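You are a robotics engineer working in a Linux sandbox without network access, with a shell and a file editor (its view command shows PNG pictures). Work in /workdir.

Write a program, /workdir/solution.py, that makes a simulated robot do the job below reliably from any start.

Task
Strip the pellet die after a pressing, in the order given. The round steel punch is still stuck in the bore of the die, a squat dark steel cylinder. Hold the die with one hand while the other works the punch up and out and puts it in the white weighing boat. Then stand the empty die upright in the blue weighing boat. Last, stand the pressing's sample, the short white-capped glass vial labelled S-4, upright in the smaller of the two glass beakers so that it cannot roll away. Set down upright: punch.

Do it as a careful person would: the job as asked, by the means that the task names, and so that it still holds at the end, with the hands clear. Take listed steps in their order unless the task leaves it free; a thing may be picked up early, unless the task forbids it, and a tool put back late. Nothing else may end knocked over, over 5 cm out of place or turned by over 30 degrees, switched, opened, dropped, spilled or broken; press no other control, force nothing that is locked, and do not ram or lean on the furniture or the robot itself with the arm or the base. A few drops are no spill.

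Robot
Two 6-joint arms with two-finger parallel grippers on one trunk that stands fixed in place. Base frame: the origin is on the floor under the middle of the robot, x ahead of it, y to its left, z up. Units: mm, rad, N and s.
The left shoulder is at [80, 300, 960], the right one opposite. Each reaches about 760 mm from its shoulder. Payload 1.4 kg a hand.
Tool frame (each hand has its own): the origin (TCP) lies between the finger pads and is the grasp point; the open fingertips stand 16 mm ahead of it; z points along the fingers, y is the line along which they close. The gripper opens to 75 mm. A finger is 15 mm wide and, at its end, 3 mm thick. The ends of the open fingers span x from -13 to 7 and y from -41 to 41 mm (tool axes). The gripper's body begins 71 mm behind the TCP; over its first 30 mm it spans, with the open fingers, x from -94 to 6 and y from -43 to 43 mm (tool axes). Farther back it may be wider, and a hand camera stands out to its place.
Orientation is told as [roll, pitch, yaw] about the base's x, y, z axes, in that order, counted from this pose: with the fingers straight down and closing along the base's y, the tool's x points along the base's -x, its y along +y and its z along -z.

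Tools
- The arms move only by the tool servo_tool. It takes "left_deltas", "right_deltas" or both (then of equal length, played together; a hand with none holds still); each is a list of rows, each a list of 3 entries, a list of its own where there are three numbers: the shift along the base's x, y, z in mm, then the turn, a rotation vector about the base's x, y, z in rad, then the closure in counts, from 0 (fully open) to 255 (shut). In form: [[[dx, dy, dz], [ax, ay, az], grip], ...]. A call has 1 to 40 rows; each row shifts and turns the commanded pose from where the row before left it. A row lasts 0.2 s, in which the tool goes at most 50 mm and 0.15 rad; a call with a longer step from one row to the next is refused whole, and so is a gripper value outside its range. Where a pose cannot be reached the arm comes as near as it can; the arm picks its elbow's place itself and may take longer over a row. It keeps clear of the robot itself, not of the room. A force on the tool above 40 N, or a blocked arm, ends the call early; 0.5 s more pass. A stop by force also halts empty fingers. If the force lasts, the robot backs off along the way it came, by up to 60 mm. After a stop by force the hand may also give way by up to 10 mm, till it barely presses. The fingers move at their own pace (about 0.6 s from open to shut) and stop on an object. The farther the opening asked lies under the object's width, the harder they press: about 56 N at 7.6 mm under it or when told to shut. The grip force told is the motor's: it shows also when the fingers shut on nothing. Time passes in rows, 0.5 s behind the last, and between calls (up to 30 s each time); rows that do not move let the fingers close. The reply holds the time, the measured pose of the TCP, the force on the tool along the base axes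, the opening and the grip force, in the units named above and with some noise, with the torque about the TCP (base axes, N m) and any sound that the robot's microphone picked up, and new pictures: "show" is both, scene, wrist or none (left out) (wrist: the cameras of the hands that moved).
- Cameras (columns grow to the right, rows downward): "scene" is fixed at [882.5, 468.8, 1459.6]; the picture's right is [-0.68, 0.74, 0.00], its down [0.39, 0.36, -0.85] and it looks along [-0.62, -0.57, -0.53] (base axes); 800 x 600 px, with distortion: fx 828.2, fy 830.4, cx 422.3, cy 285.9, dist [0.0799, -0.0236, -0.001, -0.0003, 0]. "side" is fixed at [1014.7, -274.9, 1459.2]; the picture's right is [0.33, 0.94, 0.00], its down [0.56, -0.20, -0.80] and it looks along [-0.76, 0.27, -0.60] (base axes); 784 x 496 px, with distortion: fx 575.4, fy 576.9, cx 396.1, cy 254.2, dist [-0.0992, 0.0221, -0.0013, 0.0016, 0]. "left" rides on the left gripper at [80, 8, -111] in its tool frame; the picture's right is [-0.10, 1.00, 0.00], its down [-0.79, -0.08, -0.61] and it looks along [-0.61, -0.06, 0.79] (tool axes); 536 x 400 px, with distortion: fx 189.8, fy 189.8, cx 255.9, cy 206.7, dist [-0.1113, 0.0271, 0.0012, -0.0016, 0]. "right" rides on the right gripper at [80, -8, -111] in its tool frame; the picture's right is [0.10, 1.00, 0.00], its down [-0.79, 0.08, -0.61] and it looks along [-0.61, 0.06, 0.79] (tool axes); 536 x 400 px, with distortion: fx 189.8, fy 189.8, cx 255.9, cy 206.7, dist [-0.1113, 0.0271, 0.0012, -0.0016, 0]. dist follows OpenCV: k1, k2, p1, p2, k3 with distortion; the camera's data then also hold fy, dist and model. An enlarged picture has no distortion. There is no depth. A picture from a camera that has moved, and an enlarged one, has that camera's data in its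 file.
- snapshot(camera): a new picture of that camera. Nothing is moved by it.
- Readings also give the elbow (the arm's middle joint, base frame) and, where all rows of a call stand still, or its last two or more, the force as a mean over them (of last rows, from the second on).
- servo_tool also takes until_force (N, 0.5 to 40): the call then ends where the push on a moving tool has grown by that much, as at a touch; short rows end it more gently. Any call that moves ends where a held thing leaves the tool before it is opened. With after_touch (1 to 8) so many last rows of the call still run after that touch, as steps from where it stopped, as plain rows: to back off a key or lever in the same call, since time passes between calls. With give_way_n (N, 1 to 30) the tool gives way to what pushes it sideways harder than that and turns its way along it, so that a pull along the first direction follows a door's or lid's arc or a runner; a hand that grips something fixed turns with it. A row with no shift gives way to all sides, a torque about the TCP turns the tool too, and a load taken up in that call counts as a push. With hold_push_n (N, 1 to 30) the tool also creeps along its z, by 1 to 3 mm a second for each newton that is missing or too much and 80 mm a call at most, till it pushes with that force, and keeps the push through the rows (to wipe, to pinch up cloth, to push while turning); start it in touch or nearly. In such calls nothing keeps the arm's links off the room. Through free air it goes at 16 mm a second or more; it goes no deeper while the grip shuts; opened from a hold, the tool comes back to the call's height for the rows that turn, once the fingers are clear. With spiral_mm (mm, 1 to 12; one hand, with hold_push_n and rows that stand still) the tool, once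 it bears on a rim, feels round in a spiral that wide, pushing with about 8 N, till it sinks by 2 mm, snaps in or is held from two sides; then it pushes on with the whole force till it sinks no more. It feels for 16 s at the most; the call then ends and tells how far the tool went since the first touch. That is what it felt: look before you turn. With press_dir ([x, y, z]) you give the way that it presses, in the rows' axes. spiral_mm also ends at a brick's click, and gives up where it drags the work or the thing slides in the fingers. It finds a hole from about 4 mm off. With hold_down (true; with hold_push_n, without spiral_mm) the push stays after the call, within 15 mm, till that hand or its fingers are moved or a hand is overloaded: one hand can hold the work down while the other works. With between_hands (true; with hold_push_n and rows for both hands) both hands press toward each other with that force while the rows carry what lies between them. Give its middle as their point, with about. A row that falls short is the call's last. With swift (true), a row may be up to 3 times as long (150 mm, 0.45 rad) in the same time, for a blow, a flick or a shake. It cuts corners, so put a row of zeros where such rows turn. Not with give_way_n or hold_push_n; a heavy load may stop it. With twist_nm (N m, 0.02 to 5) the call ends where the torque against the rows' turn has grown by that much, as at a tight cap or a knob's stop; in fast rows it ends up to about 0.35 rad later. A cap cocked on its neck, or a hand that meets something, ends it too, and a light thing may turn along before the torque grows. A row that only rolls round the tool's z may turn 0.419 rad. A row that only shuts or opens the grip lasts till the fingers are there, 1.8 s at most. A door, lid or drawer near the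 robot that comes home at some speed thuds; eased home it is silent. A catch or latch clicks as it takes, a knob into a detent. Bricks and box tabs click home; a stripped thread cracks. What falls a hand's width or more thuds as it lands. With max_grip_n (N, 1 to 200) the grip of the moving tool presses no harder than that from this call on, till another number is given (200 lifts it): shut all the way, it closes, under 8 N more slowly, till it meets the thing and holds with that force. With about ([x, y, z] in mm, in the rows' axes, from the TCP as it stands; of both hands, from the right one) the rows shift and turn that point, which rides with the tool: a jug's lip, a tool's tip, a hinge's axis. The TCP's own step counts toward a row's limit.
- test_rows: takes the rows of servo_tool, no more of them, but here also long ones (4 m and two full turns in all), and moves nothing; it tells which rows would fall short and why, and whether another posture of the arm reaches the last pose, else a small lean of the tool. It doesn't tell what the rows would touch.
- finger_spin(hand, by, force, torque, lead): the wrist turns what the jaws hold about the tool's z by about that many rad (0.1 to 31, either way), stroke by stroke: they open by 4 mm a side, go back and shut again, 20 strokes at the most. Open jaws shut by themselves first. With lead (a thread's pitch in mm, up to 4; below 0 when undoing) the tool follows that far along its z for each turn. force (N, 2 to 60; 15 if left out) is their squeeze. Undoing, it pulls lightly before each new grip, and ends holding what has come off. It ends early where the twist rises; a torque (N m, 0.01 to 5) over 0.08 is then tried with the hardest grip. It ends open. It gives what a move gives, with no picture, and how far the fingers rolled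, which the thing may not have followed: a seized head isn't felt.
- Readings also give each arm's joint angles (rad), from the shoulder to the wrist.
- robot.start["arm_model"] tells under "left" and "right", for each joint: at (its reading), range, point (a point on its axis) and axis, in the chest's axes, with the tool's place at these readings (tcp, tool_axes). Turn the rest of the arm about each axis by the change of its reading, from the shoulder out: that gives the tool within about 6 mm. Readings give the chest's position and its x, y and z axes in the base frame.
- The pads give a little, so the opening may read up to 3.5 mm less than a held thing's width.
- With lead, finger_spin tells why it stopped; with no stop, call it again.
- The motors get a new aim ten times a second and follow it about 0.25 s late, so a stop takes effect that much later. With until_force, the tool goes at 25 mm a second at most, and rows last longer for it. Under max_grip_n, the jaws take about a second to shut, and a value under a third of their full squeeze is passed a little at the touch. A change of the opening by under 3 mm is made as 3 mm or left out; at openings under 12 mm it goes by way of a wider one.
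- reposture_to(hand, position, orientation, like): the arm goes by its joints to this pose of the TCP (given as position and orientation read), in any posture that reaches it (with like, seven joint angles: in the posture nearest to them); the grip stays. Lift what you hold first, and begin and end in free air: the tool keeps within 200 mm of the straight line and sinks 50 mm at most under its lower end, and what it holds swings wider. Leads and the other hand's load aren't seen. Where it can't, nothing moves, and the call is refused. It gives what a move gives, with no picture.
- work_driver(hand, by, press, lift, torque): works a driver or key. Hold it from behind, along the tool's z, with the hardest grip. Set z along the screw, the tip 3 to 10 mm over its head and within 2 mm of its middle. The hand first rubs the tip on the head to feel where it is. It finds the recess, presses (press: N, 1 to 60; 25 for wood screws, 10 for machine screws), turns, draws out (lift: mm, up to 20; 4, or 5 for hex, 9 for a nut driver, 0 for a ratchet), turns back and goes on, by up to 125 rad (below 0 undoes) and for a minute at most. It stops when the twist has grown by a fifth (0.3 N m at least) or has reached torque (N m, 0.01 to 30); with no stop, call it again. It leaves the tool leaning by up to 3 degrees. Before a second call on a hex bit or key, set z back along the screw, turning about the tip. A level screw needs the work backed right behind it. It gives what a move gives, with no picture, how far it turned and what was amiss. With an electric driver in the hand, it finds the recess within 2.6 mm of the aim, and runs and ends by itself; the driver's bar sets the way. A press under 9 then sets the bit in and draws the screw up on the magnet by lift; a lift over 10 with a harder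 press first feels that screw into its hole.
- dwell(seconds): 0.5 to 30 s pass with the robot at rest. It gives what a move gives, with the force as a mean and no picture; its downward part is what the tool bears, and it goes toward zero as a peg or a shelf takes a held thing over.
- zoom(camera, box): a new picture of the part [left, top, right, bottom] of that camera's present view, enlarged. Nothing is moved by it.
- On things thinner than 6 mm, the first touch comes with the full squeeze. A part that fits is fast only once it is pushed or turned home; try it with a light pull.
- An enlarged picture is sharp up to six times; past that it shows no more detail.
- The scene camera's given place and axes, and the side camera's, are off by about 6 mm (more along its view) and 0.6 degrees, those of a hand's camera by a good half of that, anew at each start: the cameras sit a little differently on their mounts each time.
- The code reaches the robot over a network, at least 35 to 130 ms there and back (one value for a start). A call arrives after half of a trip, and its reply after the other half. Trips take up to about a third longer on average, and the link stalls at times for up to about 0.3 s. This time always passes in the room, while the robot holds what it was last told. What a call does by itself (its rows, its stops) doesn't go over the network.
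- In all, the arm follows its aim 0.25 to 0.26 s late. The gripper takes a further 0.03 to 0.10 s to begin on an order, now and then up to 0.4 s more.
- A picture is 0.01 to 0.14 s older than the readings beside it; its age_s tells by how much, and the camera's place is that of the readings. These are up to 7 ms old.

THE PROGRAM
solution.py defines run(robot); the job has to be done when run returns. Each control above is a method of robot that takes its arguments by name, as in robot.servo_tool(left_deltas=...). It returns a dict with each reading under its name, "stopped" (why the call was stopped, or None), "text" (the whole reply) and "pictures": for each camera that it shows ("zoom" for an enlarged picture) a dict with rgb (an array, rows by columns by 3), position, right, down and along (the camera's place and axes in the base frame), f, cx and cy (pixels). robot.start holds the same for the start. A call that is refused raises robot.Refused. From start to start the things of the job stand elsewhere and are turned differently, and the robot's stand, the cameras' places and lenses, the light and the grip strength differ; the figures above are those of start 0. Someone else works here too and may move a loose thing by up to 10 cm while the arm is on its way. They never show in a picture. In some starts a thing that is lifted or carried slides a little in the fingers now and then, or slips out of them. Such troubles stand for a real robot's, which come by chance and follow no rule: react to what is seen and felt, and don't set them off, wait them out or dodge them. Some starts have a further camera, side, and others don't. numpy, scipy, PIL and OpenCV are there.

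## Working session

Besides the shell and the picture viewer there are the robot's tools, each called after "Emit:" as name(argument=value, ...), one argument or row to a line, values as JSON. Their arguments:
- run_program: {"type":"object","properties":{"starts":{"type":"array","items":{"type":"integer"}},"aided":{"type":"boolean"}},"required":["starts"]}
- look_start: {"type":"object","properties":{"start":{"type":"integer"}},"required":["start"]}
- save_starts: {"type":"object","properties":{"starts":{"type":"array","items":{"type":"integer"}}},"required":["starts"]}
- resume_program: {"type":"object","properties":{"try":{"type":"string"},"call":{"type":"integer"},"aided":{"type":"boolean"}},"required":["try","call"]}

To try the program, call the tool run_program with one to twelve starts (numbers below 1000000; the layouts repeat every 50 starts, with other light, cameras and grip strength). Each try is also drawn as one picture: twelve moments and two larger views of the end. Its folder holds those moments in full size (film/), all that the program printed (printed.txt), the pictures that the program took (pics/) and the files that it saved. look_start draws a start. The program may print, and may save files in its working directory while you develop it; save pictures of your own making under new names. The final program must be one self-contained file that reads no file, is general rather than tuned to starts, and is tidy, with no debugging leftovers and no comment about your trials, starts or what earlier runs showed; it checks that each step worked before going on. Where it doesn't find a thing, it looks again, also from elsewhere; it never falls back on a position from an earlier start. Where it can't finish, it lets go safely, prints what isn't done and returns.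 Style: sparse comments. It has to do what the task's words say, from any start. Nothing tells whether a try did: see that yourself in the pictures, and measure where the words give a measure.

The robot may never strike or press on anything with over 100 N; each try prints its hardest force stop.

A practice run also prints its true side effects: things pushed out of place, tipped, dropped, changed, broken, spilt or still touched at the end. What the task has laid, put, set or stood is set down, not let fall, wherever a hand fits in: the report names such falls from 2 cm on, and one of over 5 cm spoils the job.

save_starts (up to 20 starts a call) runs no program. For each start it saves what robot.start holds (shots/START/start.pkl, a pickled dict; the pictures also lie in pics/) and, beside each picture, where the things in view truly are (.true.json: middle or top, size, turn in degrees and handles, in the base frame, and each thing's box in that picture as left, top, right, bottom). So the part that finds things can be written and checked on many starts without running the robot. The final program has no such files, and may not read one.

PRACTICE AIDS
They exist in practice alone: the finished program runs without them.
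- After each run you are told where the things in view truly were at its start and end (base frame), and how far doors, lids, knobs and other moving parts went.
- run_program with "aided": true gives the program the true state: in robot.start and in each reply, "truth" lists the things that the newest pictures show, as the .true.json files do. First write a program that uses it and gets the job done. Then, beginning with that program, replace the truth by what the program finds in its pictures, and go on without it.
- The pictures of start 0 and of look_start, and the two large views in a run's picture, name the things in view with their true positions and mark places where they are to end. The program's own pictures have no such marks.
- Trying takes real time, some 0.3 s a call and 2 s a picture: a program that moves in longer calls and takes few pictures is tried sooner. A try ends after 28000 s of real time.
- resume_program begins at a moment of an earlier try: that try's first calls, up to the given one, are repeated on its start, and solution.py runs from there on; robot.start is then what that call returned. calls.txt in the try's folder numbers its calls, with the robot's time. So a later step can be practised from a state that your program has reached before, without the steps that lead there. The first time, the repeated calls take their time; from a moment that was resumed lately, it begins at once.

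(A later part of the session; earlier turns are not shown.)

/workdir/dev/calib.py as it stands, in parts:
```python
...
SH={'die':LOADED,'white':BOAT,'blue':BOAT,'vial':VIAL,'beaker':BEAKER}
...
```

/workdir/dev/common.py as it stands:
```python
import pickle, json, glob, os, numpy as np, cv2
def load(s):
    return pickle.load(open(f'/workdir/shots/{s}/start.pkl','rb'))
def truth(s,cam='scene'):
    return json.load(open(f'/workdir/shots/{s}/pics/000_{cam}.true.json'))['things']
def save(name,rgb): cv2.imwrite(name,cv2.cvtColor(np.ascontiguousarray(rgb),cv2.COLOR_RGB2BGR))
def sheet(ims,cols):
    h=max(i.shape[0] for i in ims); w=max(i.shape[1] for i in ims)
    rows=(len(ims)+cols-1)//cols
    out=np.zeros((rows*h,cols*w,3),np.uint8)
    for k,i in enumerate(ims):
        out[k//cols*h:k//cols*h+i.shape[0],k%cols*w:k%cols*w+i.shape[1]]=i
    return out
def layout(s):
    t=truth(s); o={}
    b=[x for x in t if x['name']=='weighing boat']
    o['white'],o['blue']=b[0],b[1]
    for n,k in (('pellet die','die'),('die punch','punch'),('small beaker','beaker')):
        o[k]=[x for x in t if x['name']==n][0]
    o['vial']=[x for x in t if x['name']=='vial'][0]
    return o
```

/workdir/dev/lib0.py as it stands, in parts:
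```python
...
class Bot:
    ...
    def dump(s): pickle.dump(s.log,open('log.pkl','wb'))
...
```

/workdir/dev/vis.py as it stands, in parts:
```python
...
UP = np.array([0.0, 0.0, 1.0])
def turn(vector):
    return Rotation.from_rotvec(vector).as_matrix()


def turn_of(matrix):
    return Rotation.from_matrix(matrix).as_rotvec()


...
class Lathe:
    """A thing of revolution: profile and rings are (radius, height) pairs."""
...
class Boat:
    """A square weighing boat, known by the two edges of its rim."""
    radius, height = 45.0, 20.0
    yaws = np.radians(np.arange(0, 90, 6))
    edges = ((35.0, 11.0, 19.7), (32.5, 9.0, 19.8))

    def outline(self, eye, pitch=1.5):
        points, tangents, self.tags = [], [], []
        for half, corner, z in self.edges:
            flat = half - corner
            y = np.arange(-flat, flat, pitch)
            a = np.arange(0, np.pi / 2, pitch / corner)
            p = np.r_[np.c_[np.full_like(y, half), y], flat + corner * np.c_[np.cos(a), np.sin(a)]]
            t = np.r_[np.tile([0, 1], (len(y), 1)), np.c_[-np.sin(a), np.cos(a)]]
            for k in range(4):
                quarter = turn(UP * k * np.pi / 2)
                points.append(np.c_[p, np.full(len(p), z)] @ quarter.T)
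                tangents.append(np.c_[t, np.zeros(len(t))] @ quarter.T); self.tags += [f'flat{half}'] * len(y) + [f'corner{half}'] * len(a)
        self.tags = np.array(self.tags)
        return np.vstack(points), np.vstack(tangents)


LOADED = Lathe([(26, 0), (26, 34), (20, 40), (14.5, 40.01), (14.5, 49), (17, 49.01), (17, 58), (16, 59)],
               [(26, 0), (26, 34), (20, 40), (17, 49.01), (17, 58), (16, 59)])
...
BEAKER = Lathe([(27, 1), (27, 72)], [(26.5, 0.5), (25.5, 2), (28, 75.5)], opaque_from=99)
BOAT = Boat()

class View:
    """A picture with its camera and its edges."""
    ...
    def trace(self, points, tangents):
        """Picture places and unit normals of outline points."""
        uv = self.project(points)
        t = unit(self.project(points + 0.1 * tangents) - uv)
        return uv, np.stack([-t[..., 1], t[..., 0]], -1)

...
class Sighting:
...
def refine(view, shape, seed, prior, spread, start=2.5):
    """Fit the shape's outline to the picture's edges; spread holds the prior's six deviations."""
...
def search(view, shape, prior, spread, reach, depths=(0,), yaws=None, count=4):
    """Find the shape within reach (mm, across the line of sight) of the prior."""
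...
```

View /workdir/dev/a.png

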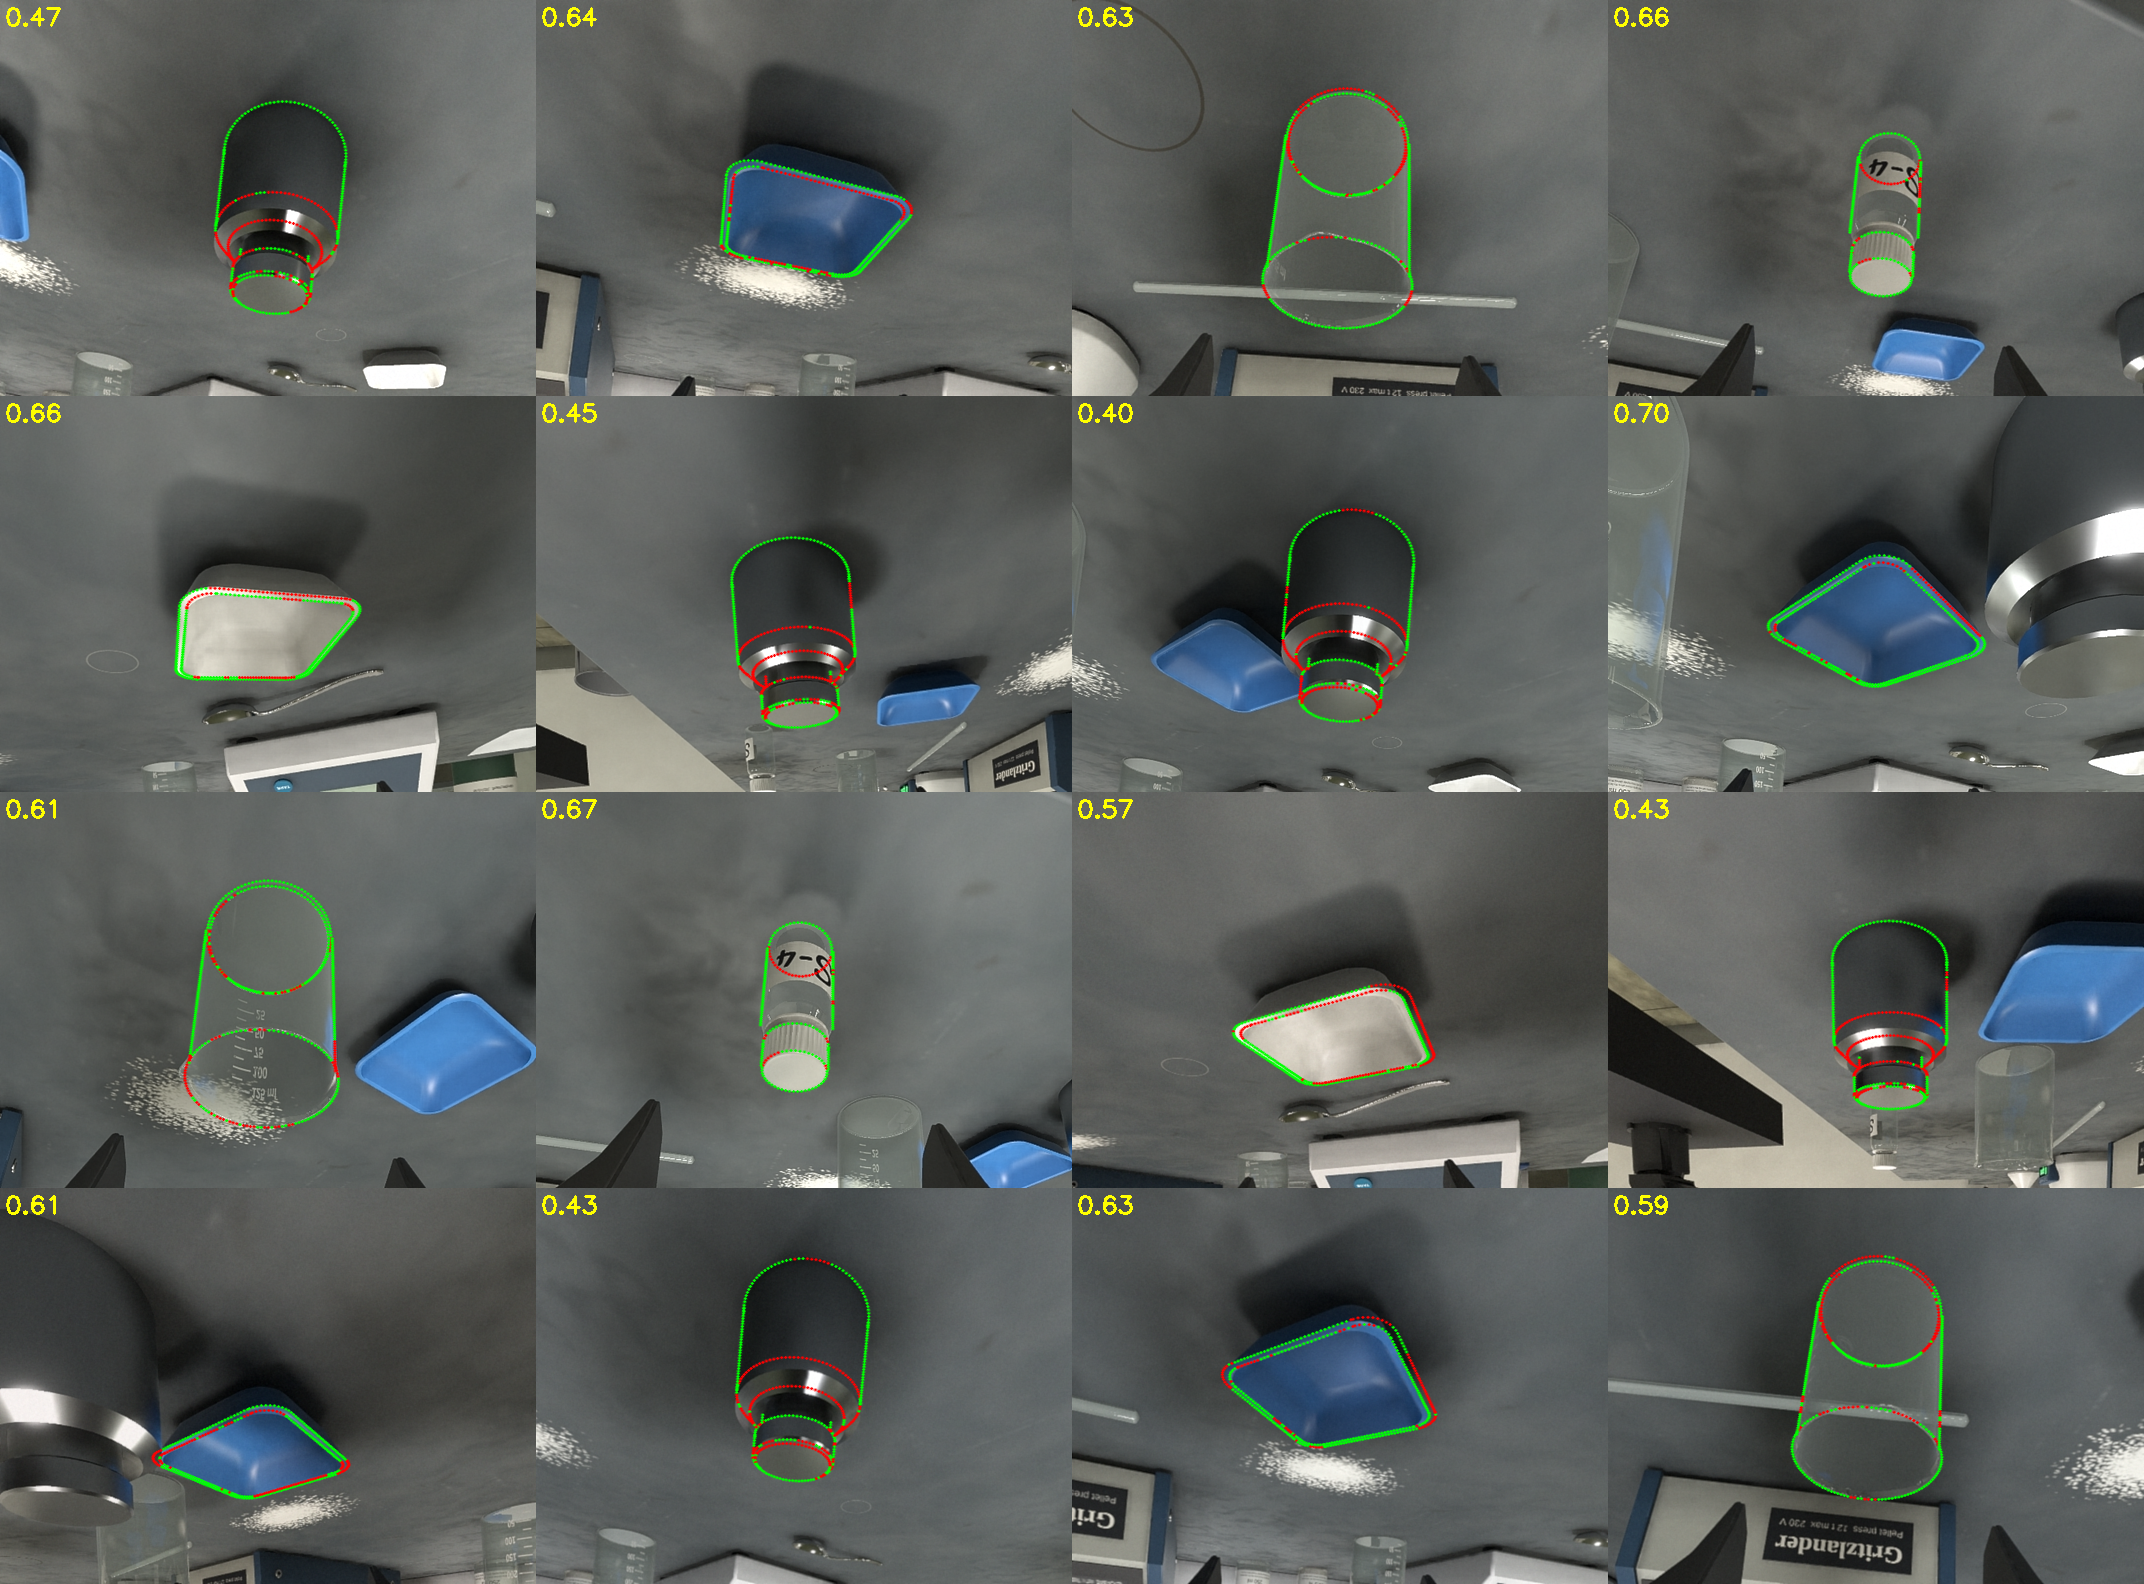

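```bash
cd /workdir/dev; cat > calib2.py <<'E'
from calib import *
data=collections.defaultdict(list)
for s in (1,3,11,17):
    o=layout(s)
    for e in pickle.load(open(f'/workdir/runs/005_start{s}/log.pkl','rb')):
        if e['tag'] not in SH or (s==17 and e['tag']=='beaker'): continue
        v=View(e['pic']); sh=SH[e['tag']]
        pr=Sighting(o[e['tag']]['centre'][:2]+[860],turn(UP*np.radians(o[e['tag']]['yaw'])) if sh is BOAT else np.eye(3))
        hand=e['cam'] in('left','right'); sp=[15,15,15,.06,.06,.1] if hand else [8,8,8,.01,.01,.02]
        r=search(v,sh,pr,sp,30,depths=(-12,0,12) if hand else (0,),yaws=[0])
        if r.score>.3: data['boat' if sh is BOAT else e['tag']].append((v,r,pr,sp))
def ringscan(name,rs,zs):
    best=[]
    for r in rs:
        for z in zs:
            tot=0
            for v,s,pr,sp in data[name]:
                eye=s.rot.T@(v.eye-s.pos); a=np.arctan2(eye[1],eye[0])+np.linspace(-1.5,1.5,40)
                P=np.c_[r*np.cos(a),r*np.sin(a),z+0*a]; T=np.c_[-np.sin(a),np.cos(a),0*a]
                uv,n=v.trace(s.pos+P@s.rot.T,T@s.rot.T)
                f=cv2.remap(v.field,uv[None].astype(np.float32),None,cv2.INTER_LINEAR)[0]
                tot+=(f*np.c_[n[:,0]**2-n[:,1]**2,2*n[:,0]*n[:,1]]).sum(1).mean()
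            best.append((tot/len(data[name]),r,z))
    best.sort(reverse=True); out=[]
    for b in best:
        if all(np.hypot(b[1]-o[1],b[2]-o[2])>1.6 for o in out): out.append(b)
        if len(out)==9: break
    print(name,np.array(out))
ringscan('die',np.arange(13,27,.5),np.arange(36,61,.5))
ringscan('vial',np.arange(9,14.1,.5),np.r_[np.arange(0,4,.5),np.arange(38,64,.5)])
ringscan('beaker',np.arange(24,30,.5),np.r_[np.arange(0,5,.5),np.arange(70,78,.5)])
def total(name,sh): return np.mean([refine(v,sh,r,pr,sp,1.0).score for v,r,pr,sp in data[name]])
x=np.array([11,19.7,32.5,9,19.8]); 
def mk(x):
    b=Boat(); b.edges=((35,x[0],x[1]),tuple(x[2:])); return b
cur=total('boat',mk(x))
for st in (0.6,0.6,0.3):
    for i in (0,2,3,4):
        for d in (st,-st):
            y=x.copy(); y[i]+=d; t=total('boat',mk(y))
            if t>cur: x,cur=y,t; break
    print(x,cur)
E
time python3 calib2.py
```

```text
die [[ 0.69 20.   43.5 ]
 [ 0.67 17.   58.  ]
 [ 0.59 17.   51.  ]
 [ 0.57 26.   39.5 ]
 [ 0.56 16.   49.  ]
 [ 0.5  14.5  40.  ]
 [ 0.48 16.5  60.  ]
 [ 0.48 16.   56.5 ]
 [ 0.44 21.   45.  ]]
vial [[ 0.88 12.   62.5 ]
 [ 0.78 13.5   1.5 ]
 [ 0.77 12.5  48.5 ]
 [ 0.76 12.   46.  ]
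 [ 0.74 11.   61.  ]
 [ 0.71 12.5   0.  ]
 [ 0.69 10.5  44.5 ]
 [ 0.67 12.   51.  ]
 [ 0.61 14.    3.5 ]]
beaker [[ 0.74 28.   75.5 ]
 [ 0.71 27.    2.  ]
 [ 0.67 27.5   4.  ]
 [ 0.66 27.   74.  ]
 [ 0.59 26.    0.  ]
 [ 0.55 28.5  77.5 ]
 [ 0.52 25.5  73.  ]
 [ 0.47 25.    1.5 ]
 [ 0.43 25.   71.  ]]
[11.6 19.7 32.5  9.6 20.4] 0.7559983109058078
[12.2 19.7 32.5 10.2 20.4] 0.7756982016000126
[12.2 19.7 32.5 10.5 20.4] 0.7827856981814957
real	0m24.851s
user	0m29.813s
sys	0m0.892s
```

```bash
cd /workdir/dev; python3 - <<'E'
import re
s=open('vis.py').read()
s=s.replace("edges = ((35.0, 11.0, 19.7), (32.5, 9.0, 19.8))","edges = ((35.0, 12.2, 19.6), (32.5, 10.4, 20.2))")
a=s.index('LOADED = '); b=s.index('BOAT = Boat()')
s=s[:a]+'''LOADED = Lathe([(26, 0), (26, 39.7), (20, 43.8), (14.2, 43.81), (14.2, 50.8), (17, 50.81), (17, 58), (16, 59)],
               [(26, 0), (26, 39.7), (20, 43.8), (17, 50.81), (16.8, 58.4)])
VIAL = Lathe([(13.5, 1), (13.5, 43), (10, 47), (10, 51), (12.1, 51.01), (12.1, 62), (11, 63)],
             [(13.1, 0.6), (12, 51.01), (11.9, 62.5)], opaque_from=51)
BEAKER = Lathe([(27.05, 1), (27.05, 72)], [(26.4, 1.0), (28, 75.5)], opaque_from=99)
'''+s[b:]
open('vis.py','w').write(s)
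E
cat > kin2.py <<'E'
from vis import *
SIDE = {"left": 1, "right": -1}
UPPER, FORE, LINK, CRANK = 264.0, 252.25, 74.0, 0.2402
WRIST = np.array([-44.0, 0.0, -166.3])
LOW = np.array([-2.5, -1.536, CRANK, -1.536, -1.536, -2.059])
HIGH = np.array([2.5, 2.059, 3.054, 1.536, 1.536, 2.059])
DOWN = np.diag([-1.0, 1.0, -1.0])
def attitude(heading, lean):
    return turn(UP * heading) @ turn([0, -lean, 0]) @ DOWN
def joints_for(side, pos, rot):
    x, y, h = pos + rot @ WRIST - [60, 300 * side, 960]
    swing = np.arctan2(y, x)
    local = turn(-UP * swing) @ rot
    z = local[:, 2]
    pitch = np.arctan2(z[0], z[2]) % (2 * np.pi)
    r, h = np.hypot(x, y) - 20 - LINK * np.sin(pitch), h - LINK * np.cos(pitch)
    bend = np.arccos(np.clip((r * r + h * h - UPPER ** 2 - FORE ** 2) / (2 * UPPER * FORE), -1, 1))
    shoulder = np.arctan2(r, h) - np.arctan2(FORE * np.sin(bend), UPPER + FORE * np.cos(bend))
    level = np.array([np.cos(pitch), 0, -np.sin(pitch)])
    roll = np.arctan2(np.cross(level, local[:, 0]) @ z, level @ local[:, 0])
    return np.array([swing, shoulder, bend + CRANK, pitch - shoulder - bend - CRANK, np.arcsin(np.clip(z[1], -1, 1)), roll])
def pose_for(side, q):
    angles = np.array([q[1], q[1] + q[2] - CRANK, q[1] + q[2] + q[3]])
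    lengths = np.array([UPPER, FORE, LINK])
    swing = turn(UP * q[0])
    rot = swing @ turn([0, angles[2], 0]) @ turn([-q[4], 0, 0]) @ turn(UP * q[5])
    wrist = swing @ [20 + lengths @ np.sin(angles), 0, lengths @ np.cos(angles)] + [60, 300 * side, 960]
    return wrist - rot @ WRIST, rot
def jacobian(side,q):
    p,R=pose_for(side,q); J=[]
    for e in np.eye(6):
        p2,R2=pose_for(side,q+1e-5*e); J.append(np.r_[(p2-p)/1000,turn_of(R2@R.T)]/1e-5)
    return np.array(J).T
def rpy(o): return Rotation.from_euler('xyz',o).as_matrix()@DOWN
if __name__=='__main__':
    q=np.array([.3,.5,1.4,.7,-.4,.9]); print(joints_for(1,*pose_for(1,q)))
E
python3 kin2.py; cd ..; cat > solution.py <<'E'
import sys; sys.path.insert(0,'/workdir/dev')
from kin2 import *
import pickle
D=np.radians
def run(robot):
    rng=np.random.default_rng(1)
    st=robot.start; cmd={h:(np.array(st[h+'_position']),rpy(st[h+'_orientation'])) for h in SIDE}
    log=[]
    def go(tg,n,hold=1):
        a={}
        for h,(p,R) in tg.items():
            p0,R0=cmd[h]; a[h+'_deltas']=[[((p-p0)/n).tolist(),(turn_of(R@R0.T)/n).tolist(),0]]*n+[[[0,0,0],[0,0,0],0]]*hold
            cmd[h]=(p,R)
        r=robot.servo_tool(**a); log.append((dict(cmd),{k:v for k,v in r.items() if k not in('truth','pictures')}))
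    go({h:(cmd[h][0]+[0,0,100],attitude(0,D(10))) for h in SIDE},5)
    for x,z,t in ((350,1030,30),(480,1030,45),(600,1030,50)):
        go({h:(np.array([x,300.*s,z]),attitude(0,D(t))) for h,s in SIDE.items()},10)
        q0={h:joints_for(s,*cmd[h]) for h,s in SIDE.items()}
        for k in range(4):
            sg=rng.choice([-1,1],6); sg[2]=-sg[1] if k%2 else sg[1]
            for a in (0.05,0.06,0.05,0.04,0.03,0.02,0.01,0,-.02,-.04):
                go({h:pose_for(s,q0[h]+a*sg*[1,.7,1,1,1,1]) for h,s in SIDE.items()},3 if a==0.05 else 1)
            r=robot.dwell(seconds=1.5); log.append((dict(cmd),{k:v for k,v in r.items() if k not in('truth','pictures')}))
    pickle.dump(log,open('log.pkl','wb'))
E
```

```text
[ 0.3  0.5  1.4  0.7 -0.4  0.9]
```

Emit:
run_program(
  starts=[1,11],
)

```text
start 1: the program ran to its end; ended at 161 s after 136 calls; force stops 0; side effects: none; picture: runs/006_start1/film.png
truly, at the start (base frame, mm): pellet die middle [500.0, 0.0, 880.0], turned -90.0 degrees; die punch middle [500.0, 0.0, 893.0], turned -90.0 degrees; weighing boat middle [579.0, 235.0, 870.0], turned 61.0 degrees; weighing boat middle [596.0, -118.0, 870.0], turned 10.0 degrees; vial middle [460.0, -200.0, 890.0], turned -90.0 degrees; small beaker middle [573.0, -339.0, 898.0], turned 14.0 degrees; vial cap middle [460.0, -200.0, 917.0], turned -90.0 degrees; stirring rod middle [680.0, -350.0, 863.0], turned -88.0 degrees; teaspoon middle [690.0, 230.0, 867.0], turned -86.0 degrees; tall vial middle [700.0, 450.0, 908.0], turned -90.0 degrees; vial cap middle [700.0, 450.0, 953.0], turned -90.0 degrees; pellet press power button middle [780.0, -405.0, 955.0], slid to -0.0 (shut 0.0, open 2.0); balance tare button middle [802.0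, 200.0, 917.0], slid to -0.0 (shut 0.0, open 2.0); pellet press release button middle [807.0, -405.0, 976.0], slid to -0.0 (shut 0.0, open 2.0); top bench unit drawer middle [650.0, -600.0, 688.0], slid to 0.0 (shut 0.0, open 475.0); tall vial middle [700.0, 627.0, 911.0], turned -80.0 degrees
truly, at the end (base frame, mm): pellet die middle [500.0, 0.0, 880.0], turned -90.0 degrees; die punch middle [500.0, 0.0, 893.0], turned -90.0 degrees; weighing boat middle [579.0, 235.0, 870.0], turned 61.0 degrees; weighing boat middle [596.0, -118.0, 870.0], turned 10.0 degrees; vial middle [460.0, -200.0, 890.0], turned -90.0 degrees; small beaker middle [573.0, -339.0, 898.0], turned 14.0 degrees; vial cap middle [700.0, 450.0, 953.0], turned -90.0 degrees; stirring rod middle [680.0, -350.0, 863.0], turned -88.0 degrees; vial cap middle [460.0, -200.0, 917.0], turned -90.0 degrees; teaspoon middle [690.0, 230.0, 867.0], turned -86.0 degrees; tall vial middle [700.0, 450.0, 908.0], turned -90.0 degrees; pellet press power button middle [780.0, -405.0, 955.0], slid to -0.0 (shut 0.0, open 2.0); pellet press release button middle [807.0, -405.0, 976.0], slid to -0.0 (shut 0.0, open 2.0); balance tare button middle [802.0, 200.0, 917.0], slid to -0.0 (shut 0.0, open 2.0); pellet press start button middle [835.0, -405.0, 998.0], slid to -0.0 (shut 0.0, open 2.0); pellet press guard door middle [861.0, -329.0, 1100.0], turned to 0.0 degrees (shut 0.0, open 115.0)
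truly, parts that move: pellet press power button slides from 0 (shut) to 2 (open) mm: -0 at the start, -0 to -0 on the way, -0 at the end; balance tare button slides from 0 (shut) to 2 (open) mm: -0 at the start, -0 to -0 on the way, -0 at the end; pellet press release button slides from 0 (shut) to 2 (open) mm: -0 at the start, -0 to -0 on the way, -0 at the end; top bench unit drawer slides from 0 (shut) to 475 (open) mm: 0 at the start, 0 to 0 on the way, 0 at the end; pellet press start button slides from 0 (shut) to 2 (open) mm: -0 at the start, -0 to -0 on the way, -0 at the end; pellet press guard door turns from 0 (shut) to 115 (open) degrees: 0 at the start, 0 to 0 on the way, 0 at the end; mixer cup slides from 0 (shut) to 3 (open) mm: -0 at the start, -0 to -0 on the way, -0 at the end

start 11: the program ran to its end; ended at 164 s after 136 calls; force stops 0; side effects: none; picture: runs/006_start11/film.png
truly, at the start (base frame, mm): pellet die middle [450.0, 0.0, 880.0], turned -90.0 degrees; die punch middle [450.0, 0.0, 893.0], turned -90.0 degrees; weighing boat middle [381.0, 288.0, 870.0], turned -27.0 degrees; weighing boat middle [530.0, -140.0, 870.0], turned -40.0 degrees; vial middle [410.0, -200.0, 890.0], turned -90.0 degrees; small beaker middle [572.0, -281.0, 898.0], turned -11.0 degrees; vial cap middle [410.0, -200.0, 917.0], turned -90.0 degrees; stirring rod middle [630.0, -350.0, 863.0], turned -88.0 degrees; teaspoon middle [640.0, 230.0, 867.0], turned -86.0 degrees; pellet press power button middle [730.0, -405.0, 955.0], slid to -0.0 (shut 0.0, open 2.0); tall vial middle [650.0, 450.0, 908.0], turned -90.0 degrees; vial cap middle [650.0, 450.0, 953.0], turned -90.0 degrees; pellet press release button middle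 [757.0, -405.0, 976.0], slid to -0.0 (shut 0.0, open 2.0); top bench unit drawer middle [600.0, -600.0, 688.0], slid to 0.0 (shut 0.0, open 475.0); pellet press start button middle [785.0, -405.0, 998.0], slid to -0.0 (shut 0.0, open 2.0); vortex mixer middle [717.0, -570.0, 897.0], turned -90.0 degrees
truly, at the end (base frame, mm): pellet die middle [450.0, 0.0, 880.0], turned -90.0 degrees; die punch middle [450.0, 0.0, 893.0], turned -90.0 degrees; weighing boat middle [381.0, 288.0, 870.0], turned -27.0 degrees; weighing boat middle [530.0, -140.0, 870.0], turned -40.0 degrees; vial middle [410.0, -200.0, 890.0], turned -90.0 degrees; small beaker middle [572.0, -281.0, 898.0], turned -11.0 degrees; vial cap middle [650.0, 450.0, 953.0], turned -90.0 degrees; stirring rod middle [630.0, -350.0, 863.0], turned -88.0 degrees; pellet press power button middle [730.0, -405.0, 955.0], slid to -0.0 (shut 0.0, open 2.0); tall vial middle [650.0, 450.0, 908.0], turned -90.0 degrees; pellet press release button middle [757.0, -405.0, 976.0], slid to -0.0 (shut 0.0, open 2.0); teaspoon middle [640.0, 230.0, 867.0], turned -86.0 degrees; pellet press start button middle [785.0, -405.0, 998.0], slid to -0.0 (shut 0.0, open 2.0); pellet press guard door middle [811.0, -329.0, 1100.0], turned to 0.0 degrees (shut 0.0, open 115.0); balance tare button middle [752.0, 200.0, 917.0], slid to -0.0 (shut 0.0, open 2.0); vial cap middle [410.0, -200.0, 917.0], turned -90.0 degrees
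truly, parts that move: pellet press power button slides from 0 (shut) to 2 (open) mm: -0 at the start, -0 to -0 on the way, -0 at the end; pellet press release button slides from 0 (shut) to 2 (open) mm: -0 at the start, -0 to -0 on the way, -0 at the end; top bench unit drawer slides from 0 (shut) to 475 (open) mm: 0 at the start, 0 to 0 on the way, 0 at the end; pellet press start button slides from 0 (shut) to 2 (open) mm: -0 at the start, -0 to -0 on the way, -0 at the end; mixer cup slides from 0 (shut) to 3 (open) mm: -0 at the start, -0 to -0 on the way, -0 at the end; balance tare button slides from 0 (shut) to 2 (open) mm: -0 at the start, -0 to -0 on the way, -0 at the end; pellet press guard door turns from 0 (shut) to 115 (open) degrees: 0 at the start, 0 to 0 on the way, 0 at the end
```

```bash
cd /workdir; ls; ls dev runs; cat dev/kin2.py; cat dev/common.py
```

```text
dev
pics
runs
shots
solution.py
start0
dev:
__pycache__
a.png
b.png
calib.py
calib2.py
common.py
kin.py
kin0.py
kin2.py
lib0.py
ov.py
sheet0.png
sheet1.png
sheet2.png
sheet3.png
vis.py

runs:
003_start0
004_start6
005_start1
005_start11
005_start17
005_start3
006_start1
006_start11
from vis import *
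SIDE = {"left": 1, "right": -1}
UPPER, FORE, LINK, CRANK = 264.0, 252.25, 74.0, 0.2402
WRIST = np.array([-44.0, 0.0, -166.3])
LOW = np.array([-2.5, -1.536, CRANK, -1.536, -1.536, -2.059])
HIGH = np.array([2.5, 2.059, 3.054, 1.536, 1.536, 2.059])
DOWN = np.diag([-1.0, 1.0, -1.0])
def attitude(heading, lean):
    return turn(UP * heading) @ turn([0, -lean, 0]) @ DOWN
def joints_for(side, pos, rot):
    x, y, h = pos + rot @ WRIST - [60, 300 * side, 960]
    swing = np.arctan2(y, x)
    local = turn(-UP * swing) @ rot
    z = local[:, 2]
    pitch = np.arctan2(z[0], z[2]) % (2 * np.pi)
    r, h = np.hypot(x, y) - 20 - LINK * np.sin(pitch), h - LINK * np.cos(pitch)
    bend = np.arccos(np.clip((r * r + h * h - UPPER ** 2 - FORE ** 2) / (2 * UPPER * FORE), -1, 1))
    shoulder = np.arctan2(r, h) - np.arctan2(FORE * np.sin(bend), UPPER + FORE * np.cos(bend))
    level = np.array([np.cos(pitch), 0, -np.sin(pitch)])
    roll = np.arctan2(np.cross(level, local[:, 0]) @ z, level @ local[:, 0])
    return np.array([swing, shoulder, bend + CRANK, pitch - shoulder - bend - CRANK, np.arcsin(np.clip(z[1], -1, 1)), roll])
def pose_for(side, q):
    angles = np.array([q[1], q[1] + q[2] - CRANK, q[1] + q[2] + q[3]])
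    lengths = np.array([UPPER, FORE, LINK])
    swing = turn(UP * q[0])
    rot = swing @ turn([0, angles[2], 0]) @ turn([-q[4], 0, 0]) @ turn(UP * q[5])
    wrist = swing @ [20 + lengths @ np.sin(angles), 0, lengths @ np.cos(angles)] + [60, 300 * side, 960]
    return wrist - rot @ WRIST, rot
def jacobian(side,q):
    p,R=pose_for(side,q); J=[]
    for e in np.eye(6):
        p2,R2=pose_for(side,q+1e-5*e); J.append(np.r_[(p2-p)/1000,turn_of(R2@R.T)]/1e-5)
    return np.array(J).T
def rpy(o): return Rotation.from_euler('xyz',o).as_matrix()@DOWN
if __name__=='__main__':
    q=np.array([.3,.5,1.4,.7,-.4,.9]); print(joints_for(1,*pose_for(1,q)))
import pickle, json, glob, os, numpy as np, cv2
def load(s):
    return pickle.load(open(f'/workdir/shots/{s}/start.pkl','rb'))
def truth(s,cam='scene'):
    return json.load(open(f'/workdir/shots/{s}/pics/000_{cam}.true.json'))['things']
def save(name,rgb): cv2.imwrite(name,cv2.cvtColor(np.ascontiguousarray(rgb),cv2.COLOR_RGB2BGR))
def sheet(ims,cols):
    h=max(i.shape[0] for i in ims); w=max(i.shape[1] for i in ims)
    rows=(len(ims)+cols-1)//cols
    out=np.zeros((rows*h,cols*w,3),np.uint8)
    for k,i in enumerate(ims):
        out[k//cols*h:k//cols*h+i.shape[0],k%cols*w:k%cols*w+i.shape[1]]=i
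    return out
def layout(s):
    t=truth(s); o={}
    b=[x for x in t if x['name']=='weighing boat']
    o['white'],o['blue']=b[0],b[1]
    for n,k in (('pellet die','die'),('die punch','punch'),('small beaker','beaker')):
        o[k]=[x for x in t if x['name']==n][0]
    o['vial']=[x for x in t if x['name']=='vial'][0]
    return o
```

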